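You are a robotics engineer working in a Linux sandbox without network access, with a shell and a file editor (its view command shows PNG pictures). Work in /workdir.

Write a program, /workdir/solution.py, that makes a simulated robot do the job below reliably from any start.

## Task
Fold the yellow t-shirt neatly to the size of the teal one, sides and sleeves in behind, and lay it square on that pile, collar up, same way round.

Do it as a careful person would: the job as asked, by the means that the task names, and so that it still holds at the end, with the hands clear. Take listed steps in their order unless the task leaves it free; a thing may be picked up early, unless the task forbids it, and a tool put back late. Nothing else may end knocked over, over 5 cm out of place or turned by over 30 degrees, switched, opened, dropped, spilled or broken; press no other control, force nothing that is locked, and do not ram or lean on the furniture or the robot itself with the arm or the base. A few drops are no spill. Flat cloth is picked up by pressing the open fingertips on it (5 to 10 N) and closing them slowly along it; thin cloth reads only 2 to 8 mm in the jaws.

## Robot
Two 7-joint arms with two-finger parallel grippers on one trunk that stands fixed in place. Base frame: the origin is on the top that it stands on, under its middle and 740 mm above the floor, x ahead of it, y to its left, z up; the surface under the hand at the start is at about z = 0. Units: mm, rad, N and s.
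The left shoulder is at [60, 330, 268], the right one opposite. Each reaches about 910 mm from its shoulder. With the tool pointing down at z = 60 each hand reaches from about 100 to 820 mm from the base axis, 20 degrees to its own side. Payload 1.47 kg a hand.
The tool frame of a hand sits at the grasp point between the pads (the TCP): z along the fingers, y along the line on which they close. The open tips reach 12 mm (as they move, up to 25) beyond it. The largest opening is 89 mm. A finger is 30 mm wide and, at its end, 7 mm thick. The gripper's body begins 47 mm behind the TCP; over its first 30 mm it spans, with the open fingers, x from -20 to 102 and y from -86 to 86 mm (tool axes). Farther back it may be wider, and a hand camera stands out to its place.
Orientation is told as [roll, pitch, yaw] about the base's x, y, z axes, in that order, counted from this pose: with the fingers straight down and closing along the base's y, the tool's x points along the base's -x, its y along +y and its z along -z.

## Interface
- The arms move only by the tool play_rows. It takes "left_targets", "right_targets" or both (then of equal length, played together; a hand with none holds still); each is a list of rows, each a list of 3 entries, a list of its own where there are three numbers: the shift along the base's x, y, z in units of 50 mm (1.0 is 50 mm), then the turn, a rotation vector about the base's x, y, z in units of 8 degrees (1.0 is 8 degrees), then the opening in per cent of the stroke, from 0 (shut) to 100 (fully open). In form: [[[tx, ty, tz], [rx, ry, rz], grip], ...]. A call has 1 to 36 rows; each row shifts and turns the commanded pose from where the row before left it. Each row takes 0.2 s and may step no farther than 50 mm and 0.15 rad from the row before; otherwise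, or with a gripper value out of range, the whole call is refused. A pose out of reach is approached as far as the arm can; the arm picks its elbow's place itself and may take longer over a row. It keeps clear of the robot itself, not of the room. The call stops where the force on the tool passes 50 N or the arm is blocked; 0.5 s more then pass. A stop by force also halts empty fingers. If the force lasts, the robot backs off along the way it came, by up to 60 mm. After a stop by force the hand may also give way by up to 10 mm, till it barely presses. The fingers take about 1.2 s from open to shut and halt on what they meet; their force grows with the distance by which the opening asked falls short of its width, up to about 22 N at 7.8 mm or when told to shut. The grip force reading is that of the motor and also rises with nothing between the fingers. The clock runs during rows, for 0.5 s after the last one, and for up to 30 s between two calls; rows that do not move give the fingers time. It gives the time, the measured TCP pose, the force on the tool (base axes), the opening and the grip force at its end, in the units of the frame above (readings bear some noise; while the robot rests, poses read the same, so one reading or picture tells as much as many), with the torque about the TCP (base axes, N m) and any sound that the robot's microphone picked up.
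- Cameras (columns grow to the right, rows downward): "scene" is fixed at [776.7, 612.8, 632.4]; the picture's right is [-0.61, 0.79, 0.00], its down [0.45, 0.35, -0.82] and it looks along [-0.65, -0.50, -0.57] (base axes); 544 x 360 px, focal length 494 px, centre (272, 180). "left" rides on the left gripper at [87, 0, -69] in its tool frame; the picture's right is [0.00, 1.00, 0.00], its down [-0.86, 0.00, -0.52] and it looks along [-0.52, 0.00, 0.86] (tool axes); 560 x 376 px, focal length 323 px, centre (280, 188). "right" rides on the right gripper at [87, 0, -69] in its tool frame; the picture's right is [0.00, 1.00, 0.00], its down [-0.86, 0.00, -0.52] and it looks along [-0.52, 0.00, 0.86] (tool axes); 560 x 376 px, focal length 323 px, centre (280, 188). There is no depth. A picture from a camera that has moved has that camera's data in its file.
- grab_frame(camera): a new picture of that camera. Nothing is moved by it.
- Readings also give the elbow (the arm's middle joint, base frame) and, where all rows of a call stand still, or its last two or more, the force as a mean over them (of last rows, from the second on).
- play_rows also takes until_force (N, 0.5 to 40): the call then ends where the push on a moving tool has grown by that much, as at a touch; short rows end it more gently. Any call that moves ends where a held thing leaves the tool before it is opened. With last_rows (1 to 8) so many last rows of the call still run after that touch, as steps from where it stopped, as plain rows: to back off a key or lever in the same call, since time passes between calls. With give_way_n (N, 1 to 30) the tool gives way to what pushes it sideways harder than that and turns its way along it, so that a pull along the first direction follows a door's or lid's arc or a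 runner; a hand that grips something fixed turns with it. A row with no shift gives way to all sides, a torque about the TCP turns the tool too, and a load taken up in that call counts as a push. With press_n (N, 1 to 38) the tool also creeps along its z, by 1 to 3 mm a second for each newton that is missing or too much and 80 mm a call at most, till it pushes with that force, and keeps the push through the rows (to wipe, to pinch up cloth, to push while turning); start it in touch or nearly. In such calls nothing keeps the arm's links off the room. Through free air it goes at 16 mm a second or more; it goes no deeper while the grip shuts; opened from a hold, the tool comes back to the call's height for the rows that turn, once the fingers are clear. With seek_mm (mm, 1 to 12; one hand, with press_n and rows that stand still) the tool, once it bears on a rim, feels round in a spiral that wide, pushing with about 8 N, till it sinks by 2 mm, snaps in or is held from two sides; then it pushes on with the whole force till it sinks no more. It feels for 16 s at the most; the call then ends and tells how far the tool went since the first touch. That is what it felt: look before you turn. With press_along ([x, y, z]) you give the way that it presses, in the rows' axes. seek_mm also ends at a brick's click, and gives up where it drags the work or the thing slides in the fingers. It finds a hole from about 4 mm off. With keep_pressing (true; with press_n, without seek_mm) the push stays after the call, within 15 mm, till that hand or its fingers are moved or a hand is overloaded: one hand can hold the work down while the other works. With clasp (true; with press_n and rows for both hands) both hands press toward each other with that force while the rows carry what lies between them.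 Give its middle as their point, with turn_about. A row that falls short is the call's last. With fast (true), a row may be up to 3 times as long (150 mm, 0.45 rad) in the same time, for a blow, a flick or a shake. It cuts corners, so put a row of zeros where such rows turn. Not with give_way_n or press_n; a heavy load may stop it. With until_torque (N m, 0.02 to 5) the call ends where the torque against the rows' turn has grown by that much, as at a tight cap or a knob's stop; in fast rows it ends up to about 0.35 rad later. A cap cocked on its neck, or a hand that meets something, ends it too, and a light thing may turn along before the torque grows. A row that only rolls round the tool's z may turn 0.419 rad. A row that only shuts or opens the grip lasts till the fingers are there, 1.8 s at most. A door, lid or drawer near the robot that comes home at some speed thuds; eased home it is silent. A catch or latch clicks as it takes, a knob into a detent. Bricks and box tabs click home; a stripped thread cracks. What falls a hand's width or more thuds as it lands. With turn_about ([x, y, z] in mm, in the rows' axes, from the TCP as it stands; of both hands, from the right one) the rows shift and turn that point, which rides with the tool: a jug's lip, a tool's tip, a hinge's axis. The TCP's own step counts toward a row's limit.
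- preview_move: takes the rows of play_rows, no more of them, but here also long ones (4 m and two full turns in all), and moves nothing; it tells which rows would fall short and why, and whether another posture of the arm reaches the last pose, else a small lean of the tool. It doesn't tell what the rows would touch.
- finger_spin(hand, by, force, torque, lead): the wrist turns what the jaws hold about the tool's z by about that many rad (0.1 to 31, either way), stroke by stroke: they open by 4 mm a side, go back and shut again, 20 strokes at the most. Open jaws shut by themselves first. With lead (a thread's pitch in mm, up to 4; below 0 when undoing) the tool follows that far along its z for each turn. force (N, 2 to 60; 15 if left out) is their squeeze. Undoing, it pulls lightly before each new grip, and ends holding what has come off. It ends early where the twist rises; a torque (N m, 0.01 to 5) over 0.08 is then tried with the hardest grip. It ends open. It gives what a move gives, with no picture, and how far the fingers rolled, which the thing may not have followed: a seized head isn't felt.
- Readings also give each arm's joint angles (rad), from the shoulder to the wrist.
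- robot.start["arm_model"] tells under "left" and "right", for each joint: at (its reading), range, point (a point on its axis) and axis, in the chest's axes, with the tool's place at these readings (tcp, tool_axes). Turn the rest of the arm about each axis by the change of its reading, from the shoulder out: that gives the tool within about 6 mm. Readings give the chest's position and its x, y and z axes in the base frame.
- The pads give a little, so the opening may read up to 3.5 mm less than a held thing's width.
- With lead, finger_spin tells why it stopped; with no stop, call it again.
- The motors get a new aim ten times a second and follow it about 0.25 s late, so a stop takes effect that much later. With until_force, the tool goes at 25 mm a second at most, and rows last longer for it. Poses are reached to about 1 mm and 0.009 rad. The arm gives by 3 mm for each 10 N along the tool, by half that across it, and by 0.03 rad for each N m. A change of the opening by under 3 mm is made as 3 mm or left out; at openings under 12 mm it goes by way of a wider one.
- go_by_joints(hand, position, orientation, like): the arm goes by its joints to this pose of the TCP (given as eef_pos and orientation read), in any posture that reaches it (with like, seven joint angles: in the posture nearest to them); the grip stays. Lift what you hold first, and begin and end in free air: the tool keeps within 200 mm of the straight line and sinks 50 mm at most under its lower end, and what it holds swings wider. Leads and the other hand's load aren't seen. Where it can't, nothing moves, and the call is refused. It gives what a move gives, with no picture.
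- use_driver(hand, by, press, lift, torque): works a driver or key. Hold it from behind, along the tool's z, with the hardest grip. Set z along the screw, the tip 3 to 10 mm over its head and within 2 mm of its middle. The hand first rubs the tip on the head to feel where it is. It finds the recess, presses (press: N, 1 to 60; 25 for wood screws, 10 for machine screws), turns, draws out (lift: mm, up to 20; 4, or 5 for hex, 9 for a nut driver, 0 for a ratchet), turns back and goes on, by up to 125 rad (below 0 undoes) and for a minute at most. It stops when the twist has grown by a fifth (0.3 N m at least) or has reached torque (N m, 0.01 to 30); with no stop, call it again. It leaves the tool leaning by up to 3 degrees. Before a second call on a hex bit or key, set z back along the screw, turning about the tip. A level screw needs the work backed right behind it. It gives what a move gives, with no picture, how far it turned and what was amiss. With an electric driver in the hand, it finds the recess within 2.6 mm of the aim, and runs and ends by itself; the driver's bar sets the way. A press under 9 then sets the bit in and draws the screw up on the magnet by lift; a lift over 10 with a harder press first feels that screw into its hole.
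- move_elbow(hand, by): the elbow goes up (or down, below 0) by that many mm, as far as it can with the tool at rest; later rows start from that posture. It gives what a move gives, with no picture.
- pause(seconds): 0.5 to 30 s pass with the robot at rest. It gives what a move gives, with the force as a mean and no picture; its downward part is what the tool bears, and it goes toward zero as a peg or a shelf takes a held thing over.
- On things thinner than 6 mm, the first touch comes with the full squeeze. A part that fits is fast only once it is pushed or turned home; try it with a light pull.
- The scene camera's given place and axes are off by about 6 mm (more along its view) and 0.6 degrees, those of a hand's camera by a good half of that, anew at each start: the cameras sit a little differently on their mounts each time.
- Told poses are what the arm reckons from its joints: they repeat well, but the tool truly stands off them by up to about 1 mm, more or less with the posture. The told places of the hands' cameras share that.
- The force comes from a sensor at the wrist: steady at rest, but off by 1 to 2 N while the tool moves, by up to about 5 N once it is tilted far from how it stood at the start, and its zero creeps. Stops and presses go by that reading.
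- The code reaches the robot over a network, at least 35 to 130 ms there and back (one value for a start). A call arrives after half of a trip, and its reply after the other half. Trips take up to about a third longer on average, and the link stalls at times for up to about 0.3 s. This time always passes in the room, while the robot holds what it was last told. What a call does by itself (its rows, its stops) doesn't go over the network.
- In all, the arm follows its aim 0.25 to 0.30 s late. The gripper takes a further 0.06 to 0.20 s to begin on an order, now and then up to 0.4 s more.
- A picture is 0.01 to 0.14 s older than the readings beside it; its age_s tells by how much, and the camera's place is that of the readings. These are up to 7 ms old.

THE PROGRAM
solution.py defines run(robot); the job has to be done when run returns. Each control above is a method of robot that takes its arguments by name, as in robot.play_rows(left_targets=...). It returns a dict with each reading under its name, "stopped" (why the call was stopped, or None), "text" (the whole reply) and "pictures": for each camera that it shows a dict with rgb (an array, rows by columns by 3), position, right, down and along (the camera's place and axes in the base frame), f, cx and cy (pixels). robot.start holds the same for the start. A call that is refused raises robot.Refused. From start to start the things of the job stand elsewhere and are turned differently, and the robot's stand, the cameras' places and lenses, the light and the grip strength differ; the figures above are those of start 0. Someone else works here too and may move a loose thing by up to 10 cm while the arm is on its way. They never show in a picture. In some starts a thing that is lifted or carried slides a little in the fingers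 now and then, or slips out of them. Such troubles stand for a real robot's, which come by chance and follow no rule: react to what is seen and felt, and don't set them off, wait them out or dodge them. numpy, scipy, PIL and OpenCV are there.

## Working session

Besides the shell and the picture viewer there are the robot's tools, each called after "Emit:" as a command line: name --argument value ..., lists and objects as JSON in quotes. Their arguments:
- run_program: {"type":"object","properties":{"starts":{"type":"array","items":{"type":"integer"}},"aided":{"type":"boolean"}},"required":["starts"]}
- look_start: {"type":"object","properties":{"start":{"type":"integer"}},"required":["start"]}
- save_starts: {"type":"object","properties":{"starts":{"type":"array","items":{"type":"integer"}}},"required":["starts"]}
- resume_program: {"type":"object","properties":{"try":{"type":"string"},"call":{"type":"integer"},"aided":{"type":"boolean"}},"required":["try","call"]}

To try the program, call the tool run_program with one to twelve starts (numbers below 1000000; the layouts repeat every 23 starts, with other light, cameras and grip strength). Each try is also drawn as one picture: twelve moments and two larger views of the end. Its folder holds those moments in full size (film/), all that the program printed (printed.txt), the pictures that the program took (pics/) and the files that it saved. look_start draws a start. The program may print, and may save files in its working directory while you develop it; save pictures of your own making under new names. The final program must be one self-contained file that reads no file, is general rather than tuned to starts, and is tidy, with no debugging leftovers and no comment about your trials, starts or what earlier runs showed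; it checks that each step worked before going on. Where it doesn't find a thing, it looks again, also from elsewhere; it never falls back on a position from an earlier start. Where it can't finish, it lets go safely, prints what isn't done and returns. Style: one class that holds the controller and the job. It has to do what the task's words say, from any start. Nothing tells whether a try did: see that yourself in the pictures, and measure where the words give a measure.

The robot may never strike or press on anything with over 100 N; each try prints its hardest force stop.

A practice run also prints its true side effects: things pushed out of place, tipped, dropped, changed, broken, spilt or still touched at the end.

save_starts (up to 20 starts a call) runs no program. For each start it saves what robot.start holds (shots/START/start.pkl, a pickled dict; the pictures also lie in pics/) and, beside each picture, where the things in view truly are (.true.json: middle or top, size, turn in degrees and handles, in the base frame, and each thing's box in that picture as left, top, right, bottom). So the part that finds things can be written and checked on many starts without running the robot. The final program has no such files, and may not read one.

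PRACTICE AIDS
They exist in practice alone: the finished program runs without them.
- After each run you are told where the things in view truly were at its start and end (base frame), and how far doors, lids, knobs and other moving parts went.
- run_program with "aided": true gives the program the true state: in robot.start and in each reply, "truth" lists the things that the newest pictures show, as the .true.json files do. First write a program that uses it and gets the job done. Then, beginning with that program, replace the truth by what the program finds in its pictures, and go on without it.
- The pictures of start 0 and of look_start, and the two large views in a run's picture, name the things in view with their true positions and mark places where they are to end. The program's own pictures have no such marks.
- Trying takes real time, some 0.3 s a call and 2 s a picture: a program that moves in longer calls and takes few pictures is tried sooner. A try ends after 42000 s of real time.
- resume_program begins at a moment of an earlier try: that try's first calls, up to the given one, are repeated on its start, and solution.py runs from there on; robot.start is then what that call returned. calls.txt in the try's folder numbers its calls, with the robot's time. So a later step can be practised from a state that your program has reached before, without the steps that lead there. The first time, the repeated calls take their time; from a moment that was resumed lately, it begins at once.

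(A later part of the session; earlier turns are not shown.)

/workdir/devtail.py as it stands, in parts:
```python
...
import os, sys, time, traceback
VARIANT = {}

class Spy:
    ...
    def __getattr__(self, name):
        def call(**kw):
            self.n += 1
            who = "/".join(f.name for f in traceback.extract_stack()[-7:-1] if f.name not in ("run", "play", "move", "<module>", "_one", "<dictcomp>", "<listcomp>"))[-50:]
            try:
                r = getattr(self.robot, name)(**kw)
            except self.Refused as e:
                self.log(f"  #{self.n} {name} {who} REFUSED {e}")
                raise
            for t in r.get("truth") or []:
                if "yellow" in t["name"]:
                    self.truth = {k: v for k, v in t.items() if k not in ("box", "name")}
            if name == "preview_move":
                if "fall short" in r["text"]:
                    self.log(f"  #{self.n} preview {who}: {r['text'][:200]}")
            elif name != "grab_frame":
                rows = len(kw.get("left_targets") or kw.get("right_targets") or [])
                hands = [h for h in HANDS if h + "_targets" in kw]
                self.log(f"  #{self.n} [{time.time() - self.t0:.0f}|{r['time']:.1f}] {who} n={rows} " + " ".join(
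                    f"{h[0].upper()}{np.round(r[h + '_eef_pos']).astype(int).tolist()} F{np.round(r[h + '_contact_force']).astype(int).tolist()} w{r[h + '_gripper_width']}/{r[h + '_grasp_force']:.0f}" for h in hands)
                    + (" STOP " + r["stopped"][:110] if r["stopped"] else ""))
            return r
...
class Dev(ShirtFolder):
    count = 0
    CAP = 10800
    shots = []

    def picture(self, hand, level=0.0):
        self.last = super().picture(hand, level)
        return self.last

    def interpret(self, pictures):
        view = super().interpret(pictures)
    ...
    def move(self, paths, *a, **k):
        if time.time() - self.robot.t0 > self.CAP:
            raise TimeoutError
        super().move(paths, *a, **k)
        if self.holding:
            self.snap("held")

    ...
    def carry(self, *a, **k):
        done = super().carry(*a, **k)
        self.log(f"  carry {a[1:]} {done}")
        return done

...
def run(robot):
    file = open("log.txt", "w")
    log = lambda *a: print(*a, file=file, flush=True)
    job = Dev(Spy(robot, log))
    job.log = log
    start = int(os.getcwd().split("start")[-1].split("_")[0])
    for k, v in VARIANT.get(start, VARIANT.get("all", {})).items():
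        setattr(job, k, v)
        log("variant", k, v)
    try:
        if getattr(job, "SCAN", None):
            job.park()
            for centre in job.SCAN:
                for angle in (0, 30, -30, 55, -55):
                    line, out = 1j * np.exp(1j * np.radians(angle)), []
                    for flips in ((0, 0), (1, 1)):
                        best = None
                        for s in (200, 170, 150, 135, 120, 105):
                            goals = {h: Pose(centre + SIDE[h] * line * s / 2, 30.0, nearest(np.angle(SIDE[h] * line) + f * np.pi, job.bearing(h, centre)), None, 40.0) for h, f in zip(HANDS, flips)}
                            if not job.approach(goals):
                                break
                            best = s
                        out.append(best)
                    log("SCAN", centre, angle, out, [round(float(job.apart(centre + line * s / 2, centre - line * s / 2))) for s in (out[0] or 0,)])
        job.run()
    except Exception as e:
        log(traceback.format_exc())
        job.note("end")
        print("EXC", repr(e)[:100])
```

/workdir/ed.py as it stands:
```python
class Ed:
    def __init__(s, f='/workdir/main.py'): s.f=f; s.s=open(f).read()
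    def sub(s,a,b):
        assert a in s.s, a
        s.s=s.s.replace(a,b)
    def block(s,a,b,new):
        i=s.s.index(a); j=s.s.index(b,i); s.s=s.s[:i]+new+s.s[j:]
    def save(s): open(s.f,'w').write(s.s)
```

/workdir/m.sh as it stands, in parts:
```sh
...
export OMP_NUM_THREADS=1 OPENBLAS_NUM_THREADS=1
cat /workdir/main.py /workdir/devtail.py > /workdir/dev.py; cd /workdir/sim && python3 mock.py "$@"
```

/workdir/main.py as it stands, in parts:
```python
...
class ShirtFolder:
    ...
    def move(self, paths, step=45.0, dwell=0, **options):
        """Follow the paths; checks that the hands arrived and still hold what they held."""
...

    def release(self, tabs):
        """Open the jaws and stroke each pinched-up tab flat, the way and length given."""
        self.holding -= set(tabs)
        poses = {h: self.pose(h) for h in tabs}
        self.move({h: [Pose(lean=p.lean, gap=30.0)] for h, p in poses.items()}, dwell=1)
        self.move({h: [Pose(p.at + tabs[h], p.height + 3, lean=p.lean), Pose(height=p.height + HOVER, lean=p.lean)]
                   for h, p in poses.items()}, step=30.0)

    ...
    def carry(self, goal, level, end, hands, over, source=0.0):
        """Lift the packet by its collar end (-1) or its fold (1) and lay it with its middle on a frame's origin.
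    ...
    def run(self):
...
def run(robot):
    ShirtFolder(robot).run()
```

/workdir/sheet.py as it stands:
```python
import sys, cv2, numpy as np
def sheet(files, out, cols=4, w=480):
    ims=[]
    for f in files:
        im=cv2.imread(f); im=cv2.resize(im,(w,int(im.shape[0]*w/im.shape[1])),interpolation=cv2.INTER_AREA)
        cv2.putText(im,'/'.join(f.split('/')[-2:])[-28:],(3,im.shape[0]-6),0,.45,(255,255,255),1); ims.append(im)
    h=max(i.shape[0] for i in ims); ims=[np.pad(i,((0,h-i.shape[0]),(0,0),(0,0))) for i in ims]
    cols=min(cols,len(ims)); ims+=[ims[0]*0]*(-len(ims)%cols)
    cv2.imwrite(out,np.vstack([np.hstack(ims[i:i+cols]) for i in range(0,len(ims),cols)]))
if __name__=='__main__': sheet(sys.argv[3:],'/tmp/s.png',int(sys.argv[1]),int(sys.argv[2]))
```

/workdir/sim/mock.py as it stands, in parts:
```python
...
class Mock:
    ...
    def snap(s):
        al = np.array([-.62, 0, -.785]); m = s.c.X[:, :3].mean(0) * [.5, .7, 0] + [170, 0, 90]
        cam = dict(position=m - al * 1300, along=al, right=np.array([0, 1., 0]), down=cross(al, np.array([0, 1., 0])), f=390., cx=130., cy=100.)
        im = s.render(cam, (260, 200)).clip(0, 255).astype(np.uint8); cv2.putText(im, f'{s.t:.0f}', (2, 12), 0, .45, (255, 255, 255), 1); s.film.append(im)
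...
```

```bash
cd /workdir; python3 - <<'E'
from ed import Ed
e=Ed('devtail.py')
e.block('''        super().move(paths, *a, **k)
        if self.holding:''','''    def release(self''','''        n = len(next(iter(paths.values())))
        part = 2 if self.holding and 0 in self.folds and getattr(self, "carrying", False) else n
        for i in range(0, n, part):
            super().move({h: p[i:i + part] for h, p in paths.items()}, *a, **(k if i + part >= n else {**k, "dwell": 0}))
            if self.holding:
                self.snap("held")

''')
e.sub('''        done = super().carry(*a, **k)
''','''        self.carrying = True
        done = super().carry(*a, **k)
        self.carrying = False
''')
e.sub("CAP = 10800","CAP = 9000")
e.block('''        if getattr(job, "SCAN", None):''','''        job.run()''','')
e.sub('''            if name == "preview_move":''','''            if name == "move_elbow":
                pass
            elif name == "preview_move":''')
e.save()
E
cat > mk.py <<'E'
import sys
def make(V):
    s=open('main.py').read()+open('devtail.py').read().replace("VARIANT = {}","VARIANT = "+repr(V))
    compile(s,'solution.py','exec'); open('solution.py','w').write(s)
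E
python3 - <<'E'
import mk
V={20:{},
18:dict(STACK=(2,1)),
19:dict(HALF_END=-1,STACK=(2,1),ARC=.25),
4:dict(TOGETHER=False,END=1),
3:dict(HALF_END=-1,PACKET_GRASP=(60.,80.),PACKET_WIPE=1.),
14:dict(PACKET_GRASP=(60.,80.),PACKET_WIPE=1.),
10:dict(HALF_END=-1,HALF_ARC=.18,PACKET_GRASP=(32.,52.),ARC=.42),
21:dict(PACKET_GRASP=(32.,52.),SIDE_GRASP=(15.,30.),HALF_WIPE=0.,WIPE=0.),
0:dict(PACKET_WIPE=1.,ARC=.25,LEAN=.6),
15:dict(END=1,PACKET_GRASP=(60.,80.),SIDE_GRASP=(26.,42.)),
16:dict(HALF_END=-1,HEM_GRASP=(36.,52.),END=1),
13:dict(PACKET_WIPE=1.,SIDE_GRASP=(26.,42.),HALF_ARC=.22,ROLL=.5)}
for v in V.values(): v['MISFIT']=150.
mk.make(V)
E
cd sim; OMP_NUM_THREADS=1 timeout 500 python3 mock.py "[0,13,4,18,16,19]" "src='/workdir/solution.py',film=False,flat=(400,-10,180,-1)" | cut -c1-300; grep -l Traceback /tmp/mock/start{0,13,4,18,16,19}/log.txt; grep -h "carry (" /tmp/mock/start{0,13,4,18,16,19}/log.txt; grep -h "NOTE.*hitch" /tmp/mock/start{0,13,4,18,16,19}/log.txt
```

```text
13 L13 FAIL t=153 act=38 prev=28 wall=23 {'edges': [-13.0, 27.0, 25.0, 34.0], 'neck': [-41, 42], 'top': 100, 'red': 0, 'fill': 0.6} | The yellow shirt lies folded on the pile. | []
0 L0 FAIL t=152 act=40 prev=27 wall=23 {'edges': [-52.0, 23.0, -12.0, -7.0], 'neck': [28, 12], 'top': 96, 'red': 1618, 'fill': 0.72} | The yellow shirt lies folded on the pile. | []
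4 L4 FAIL t=345 act=89 prev=59 wall=48 {'edges': [-15.0, 40.0, -118.0, 55.0], 'neck': [47, 23], 'top': 80, 'red': 0, 'fill': 0.54} | The yellow shirt lies folded on the pile. | []
16 L16 FAIL t=151 act=39 prev=27 wall=24 {'edges': [-15.0, 11.0, -76.0, 22.0], 'neck': [-15, 17], 'top': 85, 'red': 1235, 'fill': 0.66} | The yellow shirt lies folded on the pile. | []
19 L19 FAIL t=261 act=78 prev=53 wall=38 {'edges': [-48.0, 51.0, 102.0, 12.0], 'neck': [19, 205], 'top': 71, 'red': 1555, 'fill': 0.89} | The yellow shirt lies folded on the pile. | []
18 L18 FAIL t=813 act=545 prev=138 wall=261 {'edges': [-14.0, 37.0, -14.0, -44.0], 'neck': [22, 126], 'top': 92, 'red': 185, 'fill': 0.81} | The yellow shirt lies folded on the pile. | ['35 right: stretched or joint at its end [0.84, -0.51, 0.13, 3.16, 0.14, 0.48, 1.64] short by 4 mm [186. 140.  42.
  carry (42.0, -1, 1, True) True
  carry (42.0, -1, 1, True) True
  carry (42.0, 1, 1, True) True
  carry (42.0, -1, 2, True) True
  carry (42.0, 1, 1, False) True
  carry (42.0, -1, 2, False) True
NOTE 2 hitch blocked: right: stretched or joint at its end [0.84, -0.51, 0.13, 3.16, 0.14, 0.48, 1.64] short by 4 mm 
NOTE 4 hitch blocked: right: stretched or joint at its end [0.84, -0.51, 0.13, 3.16, 0.14, 0.48, 1.64] short by 4 mm 
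NOTE 6 hitch blocked: right: stretched or joint at its end [0.84, -0.51, 0.13, 3.16, 0.14, 0.48, 1.64] short by 4 mm 
NOTE 8 hitch blocked: right: stretched or joint at its end [0.84, -0.51, 0.13, 3.16, 0.14, 0.48, 1.64] short by 4 mm 
NOTE 10 hitch blocked: right: stretched or joint at its end [0.85, -0.53, 0.11, 3.16, 0.12, 0.51, 1.65] short by 3 mm 
NOTE 12 hitch blocked: right: stretched or joint at its end [0.84, -0.51, 0.13, 3.16, 0.14, 0.48, 1.64] short by 4 mm 
NOTE 27 hitch blocked: right: stretched or joint at its end [0.59, -0.48, 0.03, 3.16, 0.03, 0.46, 1.55] short by 3 mm 
```

Emit:
run_program --starts '[20,18,19,4,3,14,10,21,0,15,16,13]' --aided true

```text
start 20: the program ran to its end; ended at 398 s after 264 calls; force stops 0; side effects: none; picture: runs/010_start20/film.png
truly, at the start (base frame, mm): yellow t-shirt middle [456.0, -63.0, 26.0], its own corners (two of the hem, then the upper outer ends) [[437.0, -59.0, 1.0], [479.0, -111.0, 1.0], [505.0, -144.0, 5.0], [380.0, 1.0, 1.0]], the middle of its top edge [472.0, -177.0, 1.0], 24% lying open; folded teal t-shirt middle [392.0, 281.0, 31.0], turned 68.0 degrees; folded white t-shirt middle [398.0, 284.0, 10.0], turned 66.0 degrees
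truly, at the end (base frame, mm): yellow t-shirt middle [469.0, 180.0, 42.0], its own corners (two of the hem, then the upper outer ends) [[555.0, 94.0, 15.0], [550.0, 0.0, 2.0], [474.0, 212.0, 52.0], [518.0, 225.0, 1.0]], the middle of its top edge [348.0, 289.0, 59.0], 30% lying open; folded teal t-shirt middle [392.0, 281.0, 31.0], turned 68.0 degrees; folded white t-shirt middle [398.0, 284.0, 10.0], turned 66.0 degrees
The yellow shirt lies folded on the pile.

start 18: the program ran to its end; ended at 397 s after 261 calls; force stops 0; side effects: none; picture: runs/010_start18/film.png
truly, at the start (base frame, mm): yellow t-shirt middle [494.0, -40.0, 26.0], its own corners (two of the hem, then the upper outer ends) [[476.0, -35.0, 1.0], [516.0, -89.0, 1.0], [541.0, -122.0, 5.0], [421.0, 26.0, 1.0]], the middle of its top edge [507.0, -154.0, 1.0], 24% lying open; folded teal t-shirt middle [511.0, 227.0, 31.0], turned 103.0 degrees; folded white t-shirt middle [509.0, 229.0, 10.0], turned 100.0 degrees
truly, at the end (base frame, mm): yellow t-shirt middle [582.0, 172.0, 42.0], its own corners (two of the hem, then the upper outer ends) [[542.0, 38.0, 2.0], [651.0, 22.0, 2.0], [632.0, 306.0, 6.0], [588.0, 251.0, 49.0]], the middle of its top edge [459.0, 224.0, 50.0], 34% lying open
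The yellow shirt lies folded on the pile.

start 19: the program ran to its end; ended at 758 s after 476 calls; force stops 0; side effects: none; picture: runs/010_start19/film.png
truly, at the start (base frame, mm): yellow t-shirt middle [467.0, -49.0, 26.0], its own corners (two of the hem, then the upper outer ends) [[450.0, -43.0, 1.0], [485.0, -99.0, 1.0], [507.0, -135.0, 5.0], [400.0, 23.0, 1.0]], the middle of its top edge [470.0, -164.0, 1.0], 24% lying open; folded teal t-shirt middle [349.0, 222.0, 31.0], turned 83.0 degrees; folded white t-shirt middle [352.0, 237.0, 10.0], turned 81.0 degrees
truly, at the end (base frame, mm): yellow t-shirt middle [504.0, -90.0, 8.0], its own corners (two of the hem, then the upper outer ends) [[284.0, -128.0, 22.0], [302.0, -52.0, 9.0], [600.0, -125.0, 14.0], [595.0, -87.0, 20.0]], the middle of its top edge [693.0, -102.0, 2.0], 56% lying open; folded teal t-shirt middle [349.0, 222.0, 31.0], turned 83.0 degrees; folded white t-shirt middle [352.0, 237.0, 10.0], turned 81.0 degrees
Trying again: the fingers caught no cloth.
Trying again: the fingers caught no cloth.
Trying again: stopped in row 5 (left hand): the held thing left the tool; the commanded pose is now the measured one.
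Trying again: stopped in row 5 (left hand): the held thing left the tool; the commanded pose is now the measured one.
Trying again: stopped in row 5 (left hand): the held thing left the tool; the commanded pose is now the measured one.
Trying again: stopped in row 5 (left hand): the held thing left the tool; the commanded pose is now the measured one.
Trying again: the fingers caught no cloth.
Trying again: the fingers caught no cloth.
Trying again: the fingers caught no cloth.
Trying again: the fingers caught no cloth.
Trying again: the fingers caught no cloth.
EXC TimeoutError()

start 4: the program ran to its end; ended at 583 s after 372 calls; force stops 0; side effects: none; picture: runs/010_start4/film.png
truly, at the start (base frame, mm): yellow t-shirt middle [464.0, -140.0, 26.0], its own corners (two of the hem, then the upper outer ends) [[476.0, -125.0, 1.0], [410.0, -138.0, 1.0], [369.0, -146.0, 5.0], [555.0, -102.0, 1.0]], the middle of its top edge [355.0, -101.0, 1.0], 24% lying open
truly, at the end (base frame, mm): yellow t-shirt middle [736.0, -181.0, 59.0], its own corners (two of the hem, then the upper outer ends) [[644.0, -110.0, 31.0], [776.0, -162.0, 51.0], [807.0, -69.0, 15.0], [683.0, -143.0, 56.0]], the middle of its top edge [780.0, -115.0, 44.0], 28% lying open
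The yellow shirt lies folded on the pile.

start 3: the program ran to its end; ended at 487 s after 480 calls; force stops 0; side effects: dried tee is still touched; picture: runs/010_start3/film.png
truly, at the start (base frame, mm): yellow t-shirt middle [225.0, 75.0, 26.0], its own corners (two of the hem, then the upper outer ends) [[243.0, 69.0, 1.0], [207.0, 125.0, 1.0], [183.0, 161.0, 5.0], [294.0, 4.0, 1.0]], the middle of its top edge [220.0, 190.0, 1.0], 24% lying open; folded teal t-shirt middle [304.0, -201.0, 31.0], turned -64.0 degrees; folded white t-shirt middle [306.0, -212.0, 10.0], turned -66.0 degrees
truly, at the end (base frame, mm): yellow t-shirt middle [485.0, 193.0, 6.0], its own corners (two of the hem, then the upper outer ends) [[721.0, 287.0, 2.0], [687.0, 96.0, 14.0], [408.0, 167.0, 28.0], [412.0, 326.0, 1.0]], the middle of its top edge [286.0, 202.0, 2.0], 70% lying open
Trying again: stopped in row 7 (right hand): the held thing left the tool; the commanded pose is now the measured one.
Trying again: the fingers caught no cloth.
Trying again: no clear way for the arms.
Trying again: no clear way for the arms.
Trying again: no clear way for the arms.
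Trying again: no clear way for the arms.
Trying again: no clear way for the arms.
Trying again: no clear way for the arms.
Trying again: no clear way for the arms.
Trying again: no clear way for the arms.
Trying again: no clear way for the arms.
Trying again: no clear way for the arms.
Trying again: no clear way for the arms.
Trying again: no clear way for the arms.
Trying again: no clear way for the arms.
Trying again: no clear way for the arms.
Trying again: no clear way for the arms.
Trying again: no clear way for the arms.
Trying again: no clear way for the arms.
Trying again: no clear way for the arms.
Trying again: no clear way for the arms.
Trying again: no clear way for the arms.
Trying again: no clear way for the arms.
Trying again: no clear way for the arms.
EXC TimeoutError()

start 14: the program ran to its end; ended at 488 s after 309 calls; force stops 0; side effects: none; picture: runs/010_start14/film.png
truly, at the start (base frame, mm): yellow t-shirt middle [407.0, 448.0, 26.0], its own corners (two of the hem, then the upper outer ends) [[390.0, 458.0, 1.0], [413.0, 395.0, 1.0], [429.0, 356.0, 5.0], [355.0, 532.0, 1.0]], the middle of its top edge [387.0, 335.0, 1.0], 24% lying open; folded teal t-shirt middle [443.0, 637.0, 31.0], turned 72.0 degrees; folded white t-shirt middle [448.0, 643.0, 10.0], turned 69.0 degrees
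truly, at the end (base frame, mm): yellow t-shirt middle [602.0, 611.0, 18.0], its own corners (two of the hem, then the upper outer ends) [[491.0, 643.0, 66.0], [490.0, 616.0, 62.0], [710.0, 599.0, -38.0], [728.0, 619.0, -29.0]], the middle of its top edge [711.0, 562.0, -77.0], 38% lying open; folded teal t-shirt middle [443.0, 637.0, 31.0], turned 72.0 degrees; folded white t-shirt middle [448.0, 643.0, 10.0], turned 69.0 degrees
The yellow shirt lies folded on the pile.

start 10: the program ran to its end; ended at 723 s after 466 calls; force stops 0; side effects: dried tee is still touched; picture: runs/010_start10/film.png
truly, at the start (base frame, mm): yellow t-shirt middle [514.0, 243.0, 26.0], its own corners (two of the hem, then the upper outer ends) [[507.0, 261.0, 1.0], [488.0, 196.0, 1.0], [477.0, 156.0, 5.0], [522.0, 342.0, 1.0]], the middle of its top edge [430.0, 164.0, 1.0], 24% lying open; folded teal t-shirt middle [758.0, 391.0, 31.0], turned 48.0 degrees; folded white t-shirt middle [763.0, 396.0, 10.0], turned 45.0 degrees
truly, at the end (base frame, mm): yellow t-shirt middle [440.0, 58.0, 8.0], its own corners (two of the hem, then the upper outer ends) [[640.0, 126.0, 20.0], [657.0, 37.0, 20.0], [351.0, -23.0, 28.0], [358.0, 54.0, 8.0]], the middle of its top edge [263.0, 18.0, 4.0], 54% lying open
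Trying again: the fingers caught no cloth.
Trying again: the fingers caught no cloth.
Trying again: the fingers caught no cloth.
Trying again: the fingers caught no cloth.
Trying again: the fingers caught no cloth.
Trying again: the fingers caught no cloth.
Trying again: the fingers caught no cloth.
Trying again: the fingers caught no cloth.
Trying again: the fingers caught no cloth.
Trying again: the fingers caught no cloth.
Trying again: the fingers caught no cloth.
Trying again: the fingers caught no cloth.
EXC TimeoutError()

start 21: the program ran to its end; ended at 570 s after 371 calls; force stops 0; side effects: none; picture: runs/010_start21/film.png
truly, at the start (base frame, mm): yellow t-shirt middle [310.0, -70.0, 26.0], its own corners (two of the hem, then the upper outer ends) [[305.0, -51.0, 1.0], [278.0, -112.0, 1.0], [261.0, -151.0, 5.0], [332.0, 27.0, 1.0]], the middle of its top edge [217.0, -136.0, 1.0], 24% lying open; folded teal t-shirt middle [458.0, 259.0, 31.0], turned 56.0 degrees; folded white t-shirt middle [458.0, 262.0, 10.0], turned 54.0 degrees
truly, at the end (base frame, mm): yellow t-shirt middle [513.0, 211.0, 45.0], its own corners (two of the hem, then the upper outer ends) [[481.0, 92.0, 2.0], [545.0, 113.0, 1.0], [571.0, 311.0, 22.0], [519.0, 154.0, 71.0]], the middle of its top edge [360.0, 319.0, 65.0], 38% lying open
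Trying again: the fingers caught no cloth.
Trying again: stopped in row 10 (left hand): the held thing left the tool; the commanded pose is now the measured one.
Trying again: the fingers caught no cloth.
Trying again: the fingers caught no cloth.
The yellow shirt lies folded on the pile.

start 0: the program ran to its end; ended at 608 s after 363 calls; force stops 0; side effects: dried tee is still touched; picture: runs/010_start0/film.png
truly, at the start (base frame, mm): yellow t-shirt middle [306.0, 346.0, 26.0], its own corners (two of the hem, then the upper outer ends) [[287.0, 344.0, 1.0], [342.0, 306.0, 1.0], [377.0, 283.0, 5.0], [215.0, 384.0, 1.0]], the middle of its top edge [355.0, 241.0, 1.0], 24% lying open; folded teal t-shirt middle [184.0, 638.0, 31.0], turned 84.0 degrees; folded white t-shirt middle [187.0, 651.0, 10.0], turned 82.0 degrees
truly, at the end (base frame, mm): yellow t-shirt middle [371.0, -62.0, 4.0], its own corners (two of the hem, then the upper outer ends) [[424.0, 174.0, 10.0], [175.0, 109.0, 5.0], [253.0, -240.0, 20.0], [547.0, -96.0, 1.0]], the middle of its top edge [423.0, -253.0, 2.0], 91% lying open
Trying again: the fingers caught no cloth.
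EXC TimeoutError()

start 15: the program ran to its end; ended at 576 s after 368 calls; force stops 0; side effects: dried tee is still touched; picture: runs/010_start15/film.png
truly, at the start (base frame, mm): yellow t-shirt middle [483.0, 151.0, 26.0], its own corners (two of the hem, then the upper outer ends) [[480.0, 169.0, 1.0], [448.0, 111.0, 1.0], [428.0, 74.0, 5.0], [512.0, 245.0, 1.0]], the middle of its top edge [385.0, 91.0, 1.0], 24% lying open; folded teal t-shirt middle [652.0, 505.0, 31.0], turned 50.0 degrees; folded white t-shirt middle [654.0, 510.0, 10.0], turned 47.0 degrees
truly, at the end (base frame, mm): yellow t-shirt middle [376.0, 104.0, 5.0], its own corners (two of the hem, then the upper outer ends) [[317.0, -123.0, 5.0], [134.0, 87.0, 3.0], [382.0, 319.0, 16.0], [561.0, 57.0, 27.0]], the middle of its top edge [533.0, 230.0, 2.0], 87% lying open
EXC TimeoutError()

start 16: the program ran to its end; ended at 590 s after 372 calls; force stops 0; side effects: dried tee is still touched; picture: runs/010_start16/film.png
truly, at the start (base frame, mm): yellow t-shirt middle [521.0, 102.0, 26.0], its own corners (two of the hem, then the upper outer ends) [[511.0, 118.0, 1.0], [503.0, 52.0, 1.0], [499.0, 10.0, 5.0], [513.0, 201.0, 1.0]], the middle of its top edge [452.0, 11.0, 1.0], 24% lying open
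truly, at the end (base frame, mm): yellow t-shirt middle [360.0, -63.0, 3.0], its own corners (two of the hem, then the upper outer ends) [[108.0, -91.0, 16.0], [247.0, 153.0, 1.0], [511.0, 54.0, 1.0], [347.0, -327.0, 11.0]], the middle of its top edge [538.0, -152.0, 2.0], 96% lying open; folded teal t-shirt middle [671.0, 231.0, 31.0], turned 56.0 degrees; folded white t-shirt middle [671.0, 234.0, 10.0], turned 53.0 degrees
EXC TimeoutError()

start 13: the program ran to its end; ended at 320 s after 220 calls; force stops 0; side effects: none; picture: runs/010_start13/film.png
truly, at the start (base frame, mm): yellow t-shirt middle [498.0, 171.0, 26.0], its own corners (two of the hem, then the upper outer ends) [[488.0, 186.0, 1.0], [481.0, 120.0, 1.0], [477.0, 78.0, 5.0], [488.0, 269.0, 1.0]], the middle of its top edge [430.0, 78.0, 1.0], 24% lying open
truly, at the end (base frame, mm): yellow t-shirt middle [788.0, 295.0, 62.0], its own corners (two of the hem, then the upper outer ends) [[698.0, 340.0, 44.0], [750.0, 254.0, 48.0], [914.0, 236.0, 33.0], [746.0, 380.0, 48.0]], the middle of its top edge [778.0, 407.0, 43.0], 27% lying open
The yellow shirt lies folded on the pile.
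```

```bash
cd /workdir; for d in runs/010_start*; do echo == $d $(grep variant $d/log.txt | cut -d' ' -f2- | tr '\n' ';'); grep -E "^NOTE" $d/log.txt | grep -v "no clear way" | sed -E 's/ends=\[.*\] at/at/; s/hems=\[([01]).0, ([01]).0\]/H\1\2/; s/sleeves=\[([01]).0, ([01]).0\]/S\1\2/; s/ends=.*//; s/^NOTE //' | cut -c1-100 | tr '\n' '|' ; echo; done
```

```text
== runs/010_start0 PACKET_WIPE 1.0;ARC 0.25;LEAN 0.6;MISFIT 150.0;
1 spread score=-1840.0 H00 S00 front=0.0 misfit=inf at (683+305j) -176|2 drawn score=441.06 |3 drawn score=421.52 |4 drawn score=467.7 |5 spread score=680.0 H11 S01 front=0.0 misfit=199.15 at (89-99j) -47|6 hitch the fingers caught no cloth |7 spread score=-652.0 H00 S00 front=0.0 misfit=inf at (93-104j) -47|8 drawn score=488.11 |9 spread score=716.0 H10 S11 front=1.0 misfit=190.84 at (458-363j) 153|10 spread score=828.0 H11 S11 front=0.0 misfit=100.57 at (38-324j) 2|11 spread score=940.0 H11 S00 front=1.0 misfit=29.43 at (430-258j) 109|12 spread score=940.0 H11 S01 front=1.0 misfit=16.78 at (406-273j) 106|13 spread score=1100.0 H11 S01 front=1.0 misfit=10.07 at (453-268j) 110|14 spread score=1040.0 H11 S00 front=1.0 misfit=11.51 at (452-265j) 109|15 spread score=1120.0 H11 S01 front=1.0 misfit=7.3 at (430-264j) 107|16 end |
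== runs/010_start10 HALF_END -1;HALF_ARC 0.18;PACKET_GRASP (32.0, 52.0);ARC 0.42;MISFIT 150.0;
1 spread score=-2116.0 H00 S00 front=0.0 misfit=inf at (800+14j) 147|2 drawn score=434.56 |3 drawn score=498.99 |4 spread score=728.0 H01 S11 front=0.0 misfit=151.05 at (301-16j) -0|5 spread score=848.0 H11 S11 front=0.0 misfit=99.23 at (170+210j) -18|6 spread score=1032.0 H11 S10 front=0.0 misfit=13.02 at (239+15j) 10|7 fold folds=[1.0] misfit=14.17 box=[283.33, 441.23] at (238+23j) 9|8 fold folds=[1.0, -1.0] misfit=14.54 box=[208.35, 437.61] at (237+29j) 8|9 hitch the fingers caught no cloth |10 fold folds=[1.0, -1.0] misfit=16.9 box=[206.11, 425.78] at (239+29j) 8|11 hitch the fingers caught no cloth |12 fold folds=[1.0, -1.0] misfit=20.09 box=[207.14, 423.25] at (239+31j) 7|13 hitch the fingers caught no cloth |14 fold folds=[1.0, -1.0] misfit=19.74 box=[208.25, 421.66] at (240+32j) 7|15 hitch the fingers caught no cloth |16 fold folds=[1.0, -1.0] misfit=21.72 box=[208.63, 422.15] at (240+35j) 7|17 hitch the fingers caught no cloth |18 fold folds=[1.0, -1.0] misfit=26.14 box=[209.35, 420.55] at (240+35j) 7|19 hitch the fingers caught no cloth |20 fold folds=[1.0, -1.0] misfit=27.44 box=[209.07, 420.55] at (239+36j) 6|21 hitch the fingers caught no cloth |22 fold folds=[1.0, -1.0] misfit=26.34 box=[209.13, 420.94] at (241+37j) 6|23 hitch the fingers caught no cloth |24 fold folds=[1.0, -1.0] misfit=26.61 box=[208.45, 419.86] at (239+38j) 6|25 hitch the fingers caught no cloth |26 fold folds=[1.0, -1.0] misfit=29.5 box=[207.63, 420.84] at (238+38j) 6|27 hitch the fingers caught no cloth |28 fold folds=[1.0, -1.0] misfit=31.34 box=[207.93, 419.69] at (237+38j) 6|29 hitch the fingers caught no cloth |30 fold folds=[1.0, -1.0] misfit=34.17 box=[208.89, 419.62] at (235+39j) 6|31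 hitch the fingers caught no cloth |32 end |
== runs/010_start13 PACKET_WIPE 1.0;SIDE_GRASP (26.0, 42.0);HALF_ARC 0.22;ROLL 0.5;MISFIT 150.0;
1 spread score=-1904.0 H00 S00 front=0.0 misfit=inf at (814-14j) 157|2 drawn score=466.8 |3 spread score=784.0 H11 S10 front=0.0 misfit=150.16 at (714+49j) -157|4 spread score=1120.0 H11 S01 front=0.0 misfit=10.86 at (655+69j) -179|5 sleeve  at (654+70j) -179|6 fold folds=[1.0] misfit=34.01 box=[289.42, 427.83] at (658+17j) 174|7 fold folds=[1.0, -1.0] misfit=54.97 box=[184.27, 426.5] at (658+38j) 173|8 fold folds=[1.0, -1.0, 0.0] misfit=37.19 box=[185.1, 268.51] at (659+53j) 179|9 pile low=[-6.76, 7.75] high=[8.23, 37.67] at (777+328j) -63|
== runs/010_start14 PACKET_GRASP (60.0, 80.0);PACKET_WIPE 1.0;MISFIT 150.0;
1 spread score=-1796.0 H00 S00 front=0.0 misfit=inf at (766+406j) -179|2 drawn score=431.75 |3 drawn score=446.58 |4 spread score=504.0 H11 S01 front=1.0 misfit=127.53 at (692-122j) 142|5 spread score=156.0 H00 S00 front=0.0 misfit=inf at (190+16j) -3|6 spread score=408.0 H10 S10 front=0.0 misfit=105.97 at (93-235j) 38|7 spread score=332.0 H11 S01 front=1.0 misfit=60.8 at (172+145j) -47|8 spread score=1044.0 H11 S01 front=0.0 misfit=18.67 at (669+3j) -179|9 fold folds=[1.0] misfit=15.48 box=[329.57, 433.67] at (675+4j) -179|10 fold folds=[1.0, -1.0] misfit=13.64 box=[188.03, 431.23] at (671+23j) -176|11 fold folds=[1.0, -1.0, 0.0] misfit=19.75 box=[182.52, 213.77] at (667+30j) -173|12 pile low=[-30.44, 53.5] high=[-27.72, 162.08] at (443+637j) -17|
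== runs/010_start15 END 1;PACKET_GRASP (60.0, 80.0);SIDE_GRASP (26.0, 42.0);MISFIT 150.0;
1 spread score=-1532.0 H00 S00 front=0.0 misfit=inf at (707-136j) 136|2 drawn score=442.87 |3 drawn score=440.63 |4 spread score=424.0 H01 S01 front=0.0 misfit=123.5 at (373+332j) -127|5 spread score=124.0 H00 S00 front=0.0 misfit=inf at (156+27j) 23|6 spread score=676.0 H11 S10 front=1.0 misfit=74.79 at (221+1j) 62|7 spread score=836.0 H11 S11 front=1.0 misfit=27.97 at (167+8j) 23|8 spread score=1088.0 H11 S01 front=0.0 misfit=14.19 at (529+241j) -140|9 spread score=1112.0 H11 S00 front=0.0 misfit=8.4 at (534+249j) -140|10 spread score=1160.0 H11 S00 front=0.0 misfit=9.47 at (540+252j) -140|11 drawn score=479.03 |12 spread score=700.0 H10 S11 front=0.0 misfit=179.68 at (410-50j) 121|13 spread score=876.0 H11 S11 front=1.0 misfit=103.54 at (177+305j) -27|14 end |
== runs/010_start16 HALF_END -1;HEM_GRASP (36.0, 52.0);END 1;MISFIT 150.0;
1 spread score=-1444.0 H00 S00 front=0.0 misfit=inf at (470-95j) 10|2 drawn score=441.47 |3 drawn score=501.14 |4 spread score=764.0 H10 S11 front=1.0 misfit=139.59 at (386+70j) -77|5 spread score=1116.0 H11 S11 front=1.0 misfit=21.13 at (232+200j) -42|6 spread score=1468.0 H11 S11 front=0.0 misfit=9.31 at (541-163j) 152|7 spread score=1220.0 H11 S01 front=0.0 misfit=9.47 at (549-157j) 154|8 spread score=1136.0 H11 S11 front=0.0 misfit=9.15 at (538-169j) 151|9 spread score=1112.0 H11 S01 front=0.0 misfit=9.72 at (543-146j) 155|10 spread score=1264.0 H11 S01 front=0.0 misfit=9.0 at (543-162j) 153|11 drawn score=501.25 |12 spread score=628.0 H01 S11 front=1.0 misfit=144.68 at (227-116j) -1|13 spread score=828.0 H11 S11 front=0.0 misfit=86.96 at (606+255j) -141|14 end |
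== runs/010_start18 STACK (2, 1);MISFIT 150.0;
1 spread score=-1420.0 H00 S00 front=0.0 misfit=inf at (853+44j) -160|2 drawn score=455.37 |3 drawn score=504.33 |4 spread score=736.0 H10 S11 front=1.0 misfit=213.09 at (531-255j) 149|5 spread score=760.0 H11 S11 front=0.0 misfit=125.1 at (140-247j) 15|6 spread score=1004.0 H11 S01 front=0.0 misfit=12.99 at (266-111j) 10|7 fold folds=[1.0] misfit=46.22 box=[309.52, 436.66] at (277-123j) 11|8 fold folds=[1.0, -1.0] misfit=42.64 box=[199.56, 434.0] at (279-130j) 13|9 fold folds=[1.0, -1.0, 0.0] misfit=10.6 box=[198.67, 234.93] at (281-137j) 18|10 pile low=[27.91, 45.23] high=[143.91, 33.63] at (512+231j) 14|
== runs/010_start19 HALF_END -1;STACK (2, 1);ARC 0.25;MISFIT 150.0;
1 spread score=-1792.0 H00 S00 front=0.0 misfit=inf at (546-245j) 49|2 drawn score=446.32 |3 drawn score=501.66 |4 spread score=744.0 H01 S11 front=0.0 misfit=190.45 at (426+4j) -101|5 spread score=872.0 H11 S11 front=1.0 misfit=84.64 at (126-247j) 10|6 spread score=1248.0 H11 S11 front=0.0 misfit=13.91 at (705-81j) -180|7 fold folds=[1.0] misfit=8.81 box=[332.15, 438.89] at (702-69j) -177|8 hitch the fingers caught no cloth |9 fold folds=[1.0] misfit=21.81 box=[334.99, 435.56] at (705-77j) -178|10 hitch the fingers caught no cloth |11 fold folds=[1.0] misfit=20.44 box=[327.09, 434.81] at (709-86j) -179|12 hitch stopped in row 5 (left hand): the held thing left the tool; the commanded pose is now the m|13 fold folds=[1.0] misfit=15.3 box=[320.4, 433.08] at (707-91j) -180|14 hitch stopped in row 5 (left hand): the held thing left the tool; the commanded pose is now the m|15 fold folds=[1.0] misfit=11.9 box=[321.56, 436.55] at (709-98j) 179|16 hitch stopped in row 5 (left hand): the held thing left the tool; the commanded pose is now the m|17 fold folds=[1.0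] misfit=13.45 box=[313.01, 430.0] at (708-112j) 177|18 hitch stopped in row 5 (left hand): the held thing left the tool; the commanded pose is now the m|19 fold folds=[1.0] misfit=15.53 box=[315.2, 434.02] at (709-114j) 177|20 fold folds=[1.0, -1.0] misfit=12.32 box=[196.01, 441.01] at (711-84j) -179|21 hitch the fingers caught no cloth |22 fold folds=[1.0, -1.0] misfit=23.56 box=[196.78, 426.39] at (715-86j) -180|23 hitch the fingers caught no cloth |24 fold folds=[1.0, -1.0] misfit=25.19 box=[198.04, 421.73] at (715-88j) -180|25 hitch the fingers caught no cloth |26 fold folds=[1.0, -1.0] misfit=29.18 box=[199.18, 419.8] at (716-92j) 179|27 hitch the fingers caught no cloth |28 fold folds=[1.0, -1.0] misfit=32.67 box=[200.4, 418.55] at (716-93j) 179|29 hitch the fingers caught no cloth |30 end |
== runs/010_start20 MISFIT 150.0;
1 spread score=-1792.0 H00 S00 front=0.0 misfit=inf at (805+27j) -157|2 drawn score=434.75 |3 drawn score=452.38 |4 spread score=584.0 H01 S11 front=0.0 misfit=148.41 at (253-221j) 8|5 spread score=1020.0 H11 S11 front=1.0 misfit=16.87 at (747-104j) 176|6 spread score=1172.0 H11 S11 front=0.0 misfit=14.2 at (258-115j) 12|7 fold folds=[1.0] misfit=23.52 box=[329.45, 439.5] at (267-125j) 14|8 fold folds=[1.0, -1.0] misfit=17.35 box=[187.97, 443.56] at (266-123j) 14|9 fold folds=[1.0, -1.0, 0.0] misfit=17.05 box=[189.58, 224.98] at (266-129j) 17|10 pile low=[39.15, 47.73] high=[114.01, 129.68] at (395+279j) -21|
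== runs/010_start21 PACKET_GRASP (32.0, 52.0);SIDE_GRASP (15.0, 30.0);HALF_WIPE 0.0;WIPE 0.0;MISFIT 150.0;
1 spread score=-1612.0 H00 S00 front=0.0 misfit=inf at (556-342j) 140|2 drawn score=460.54 |3 drawn score=483.31 |4 spread score=376.0 H01 S01 front=0.0 misfit=130.5 at (270-278j) 17|5 spread score=844.0 H11 S01 front=0.0 misfit=17.54 at (300-294j) 72|6 spread score=948.0 H11 S00 front=0.0 misfit=12.58 at (145-9j) -8|7 fold folds=[1.0] misfit=12.45 box=[301.26, 432.44] at (147-20j) -7|8 fold folds=[1.0, -1.0] misfit=11.73 box=[198.0, 441.11] at (151-20j) -6|9 fold folds=[1.0, -1.0, 0.0] misfit=12.72 box=[193.96, 228.02] at (153-20j) -5|10 hitch the fingers caught no cloth |11 fold folds=[1.0, -1.0, 0.0] misfit=12.91 box=[194.94, 226.43] at (166-27j) -2|12 hitch stopped in row 10 (left hand): the held thing left the tool; the commanded pose is now the |13 fold folds=[1.0, -1.0] misfit=90.79 box=[189.97, 354.24] at (121-74j) 18|14 hitch the fingers caught no cloth |15 fold folds=[1.0, -1.0] misfit=93.87 box=[191.77, 338.72] at (146-66j) 18|16 hitch the fingers caught no cloth |17 fold folds=[1.0, -1.0, 0.0] misfit=100.64 box=[194.92, 331.2] at (206-44j) 17|18 pile low=[-16.92, -21.31] high=[38.1, 106.42] at (464+261j) -33|
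== runs/010_start3 HALF_END -1;PACKET_GRASP (60.0, 80.0);PACKET_WIPE 1.0;MISFIT 150.0;
1 spread score=-2264.0 H00 S00 front=0.0 misfit=inf at (-135+18j) 17|2 drawn score=448.68 |3 drawn score=498.14 |4 spread score=652.0 H01 S11 front=0.0 misfit=145.62 at (379+19j) 38|5 spread score=876.0 H11 S11 front=0.0 misfit=124.53 at (137+251j) -9|6 spread score=996.0 H11 S10 front=0.0 misfit=13.35 at (272+205j) -12|7 fold folds=[1.0] misfit=10.97 box=[280.05, 441.43] at (277+211j) -12|8 hitch stopped in row 7 (right hand): the held thing left the tool; the commanded pose is now the m|9 fold folds=[1.0] misfit=11.04 box=[264.14, 437.46] at (277+212j) -12|10 hitch the fingers caught no cloth |33 end |
== runs/010_start4 TOGETHER False;END 1;MISFIT 150.0;
1 spread score=-1524.0 H00 S00 front=0.0 misfit=inf at (380-499j) 84|2 drawn score=432.93 |3 drawn score=417.03 |4 drawn score=391.09 |5 drawn score=398.38 |6 spread score=56.0 H00 S00 front=0.0 misfit=inf at (625-39j) -88|7 spread score=256.0 H00 S00 front=0.0 misfit=inf at (400-72j) 68|8 spread score=680.0 H11 S11 front=0.0 misfit=53.23 at (718-103j) 161|9 spread score=944.0 H11 S00 front=0.0 misfit=13.58 at (609+2j) 179|10 sleeve  at (607+2j) 179|11 fold folds=[1.0] misfit=16.8 box=[298.65, 434.76] at (605-1j) 179|12 sleeve  at (605-1j) 179|13 fold folds=[1.0, -1.0] misfit=30.4 box=[182.95, 430.54] at (602-1j) 178|14 fold folds=[1.0, -1.0, 0.0] misfit=11.71 box=[193.97, 233.63] at (600+6j) 178|15 pile low=[-8.92, -16.89] high=[21.11, -15.67] at (740-196j) -89|
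```

```bash
cd /workdir; python3 - <<'E'
import glob,re,os
fs=[]
for s in (20,18,13,14,4,21):
    d=f'runs/010_start{s}'
    N=[(int(m[1]),m[2]) for m in re.finditer(r'NOTE (\d+) (\w+)',open(d+'/log.txt').read())]
    N=[n for n,k in N if k in('spread','fold','pile')][-5:]
    fs+=[f'{d}/note{n:02d}.png' for n in N]
os.system('python3 sheet.py 5 330 '+' '.join(fs))
E
```

```text
(no output)
```

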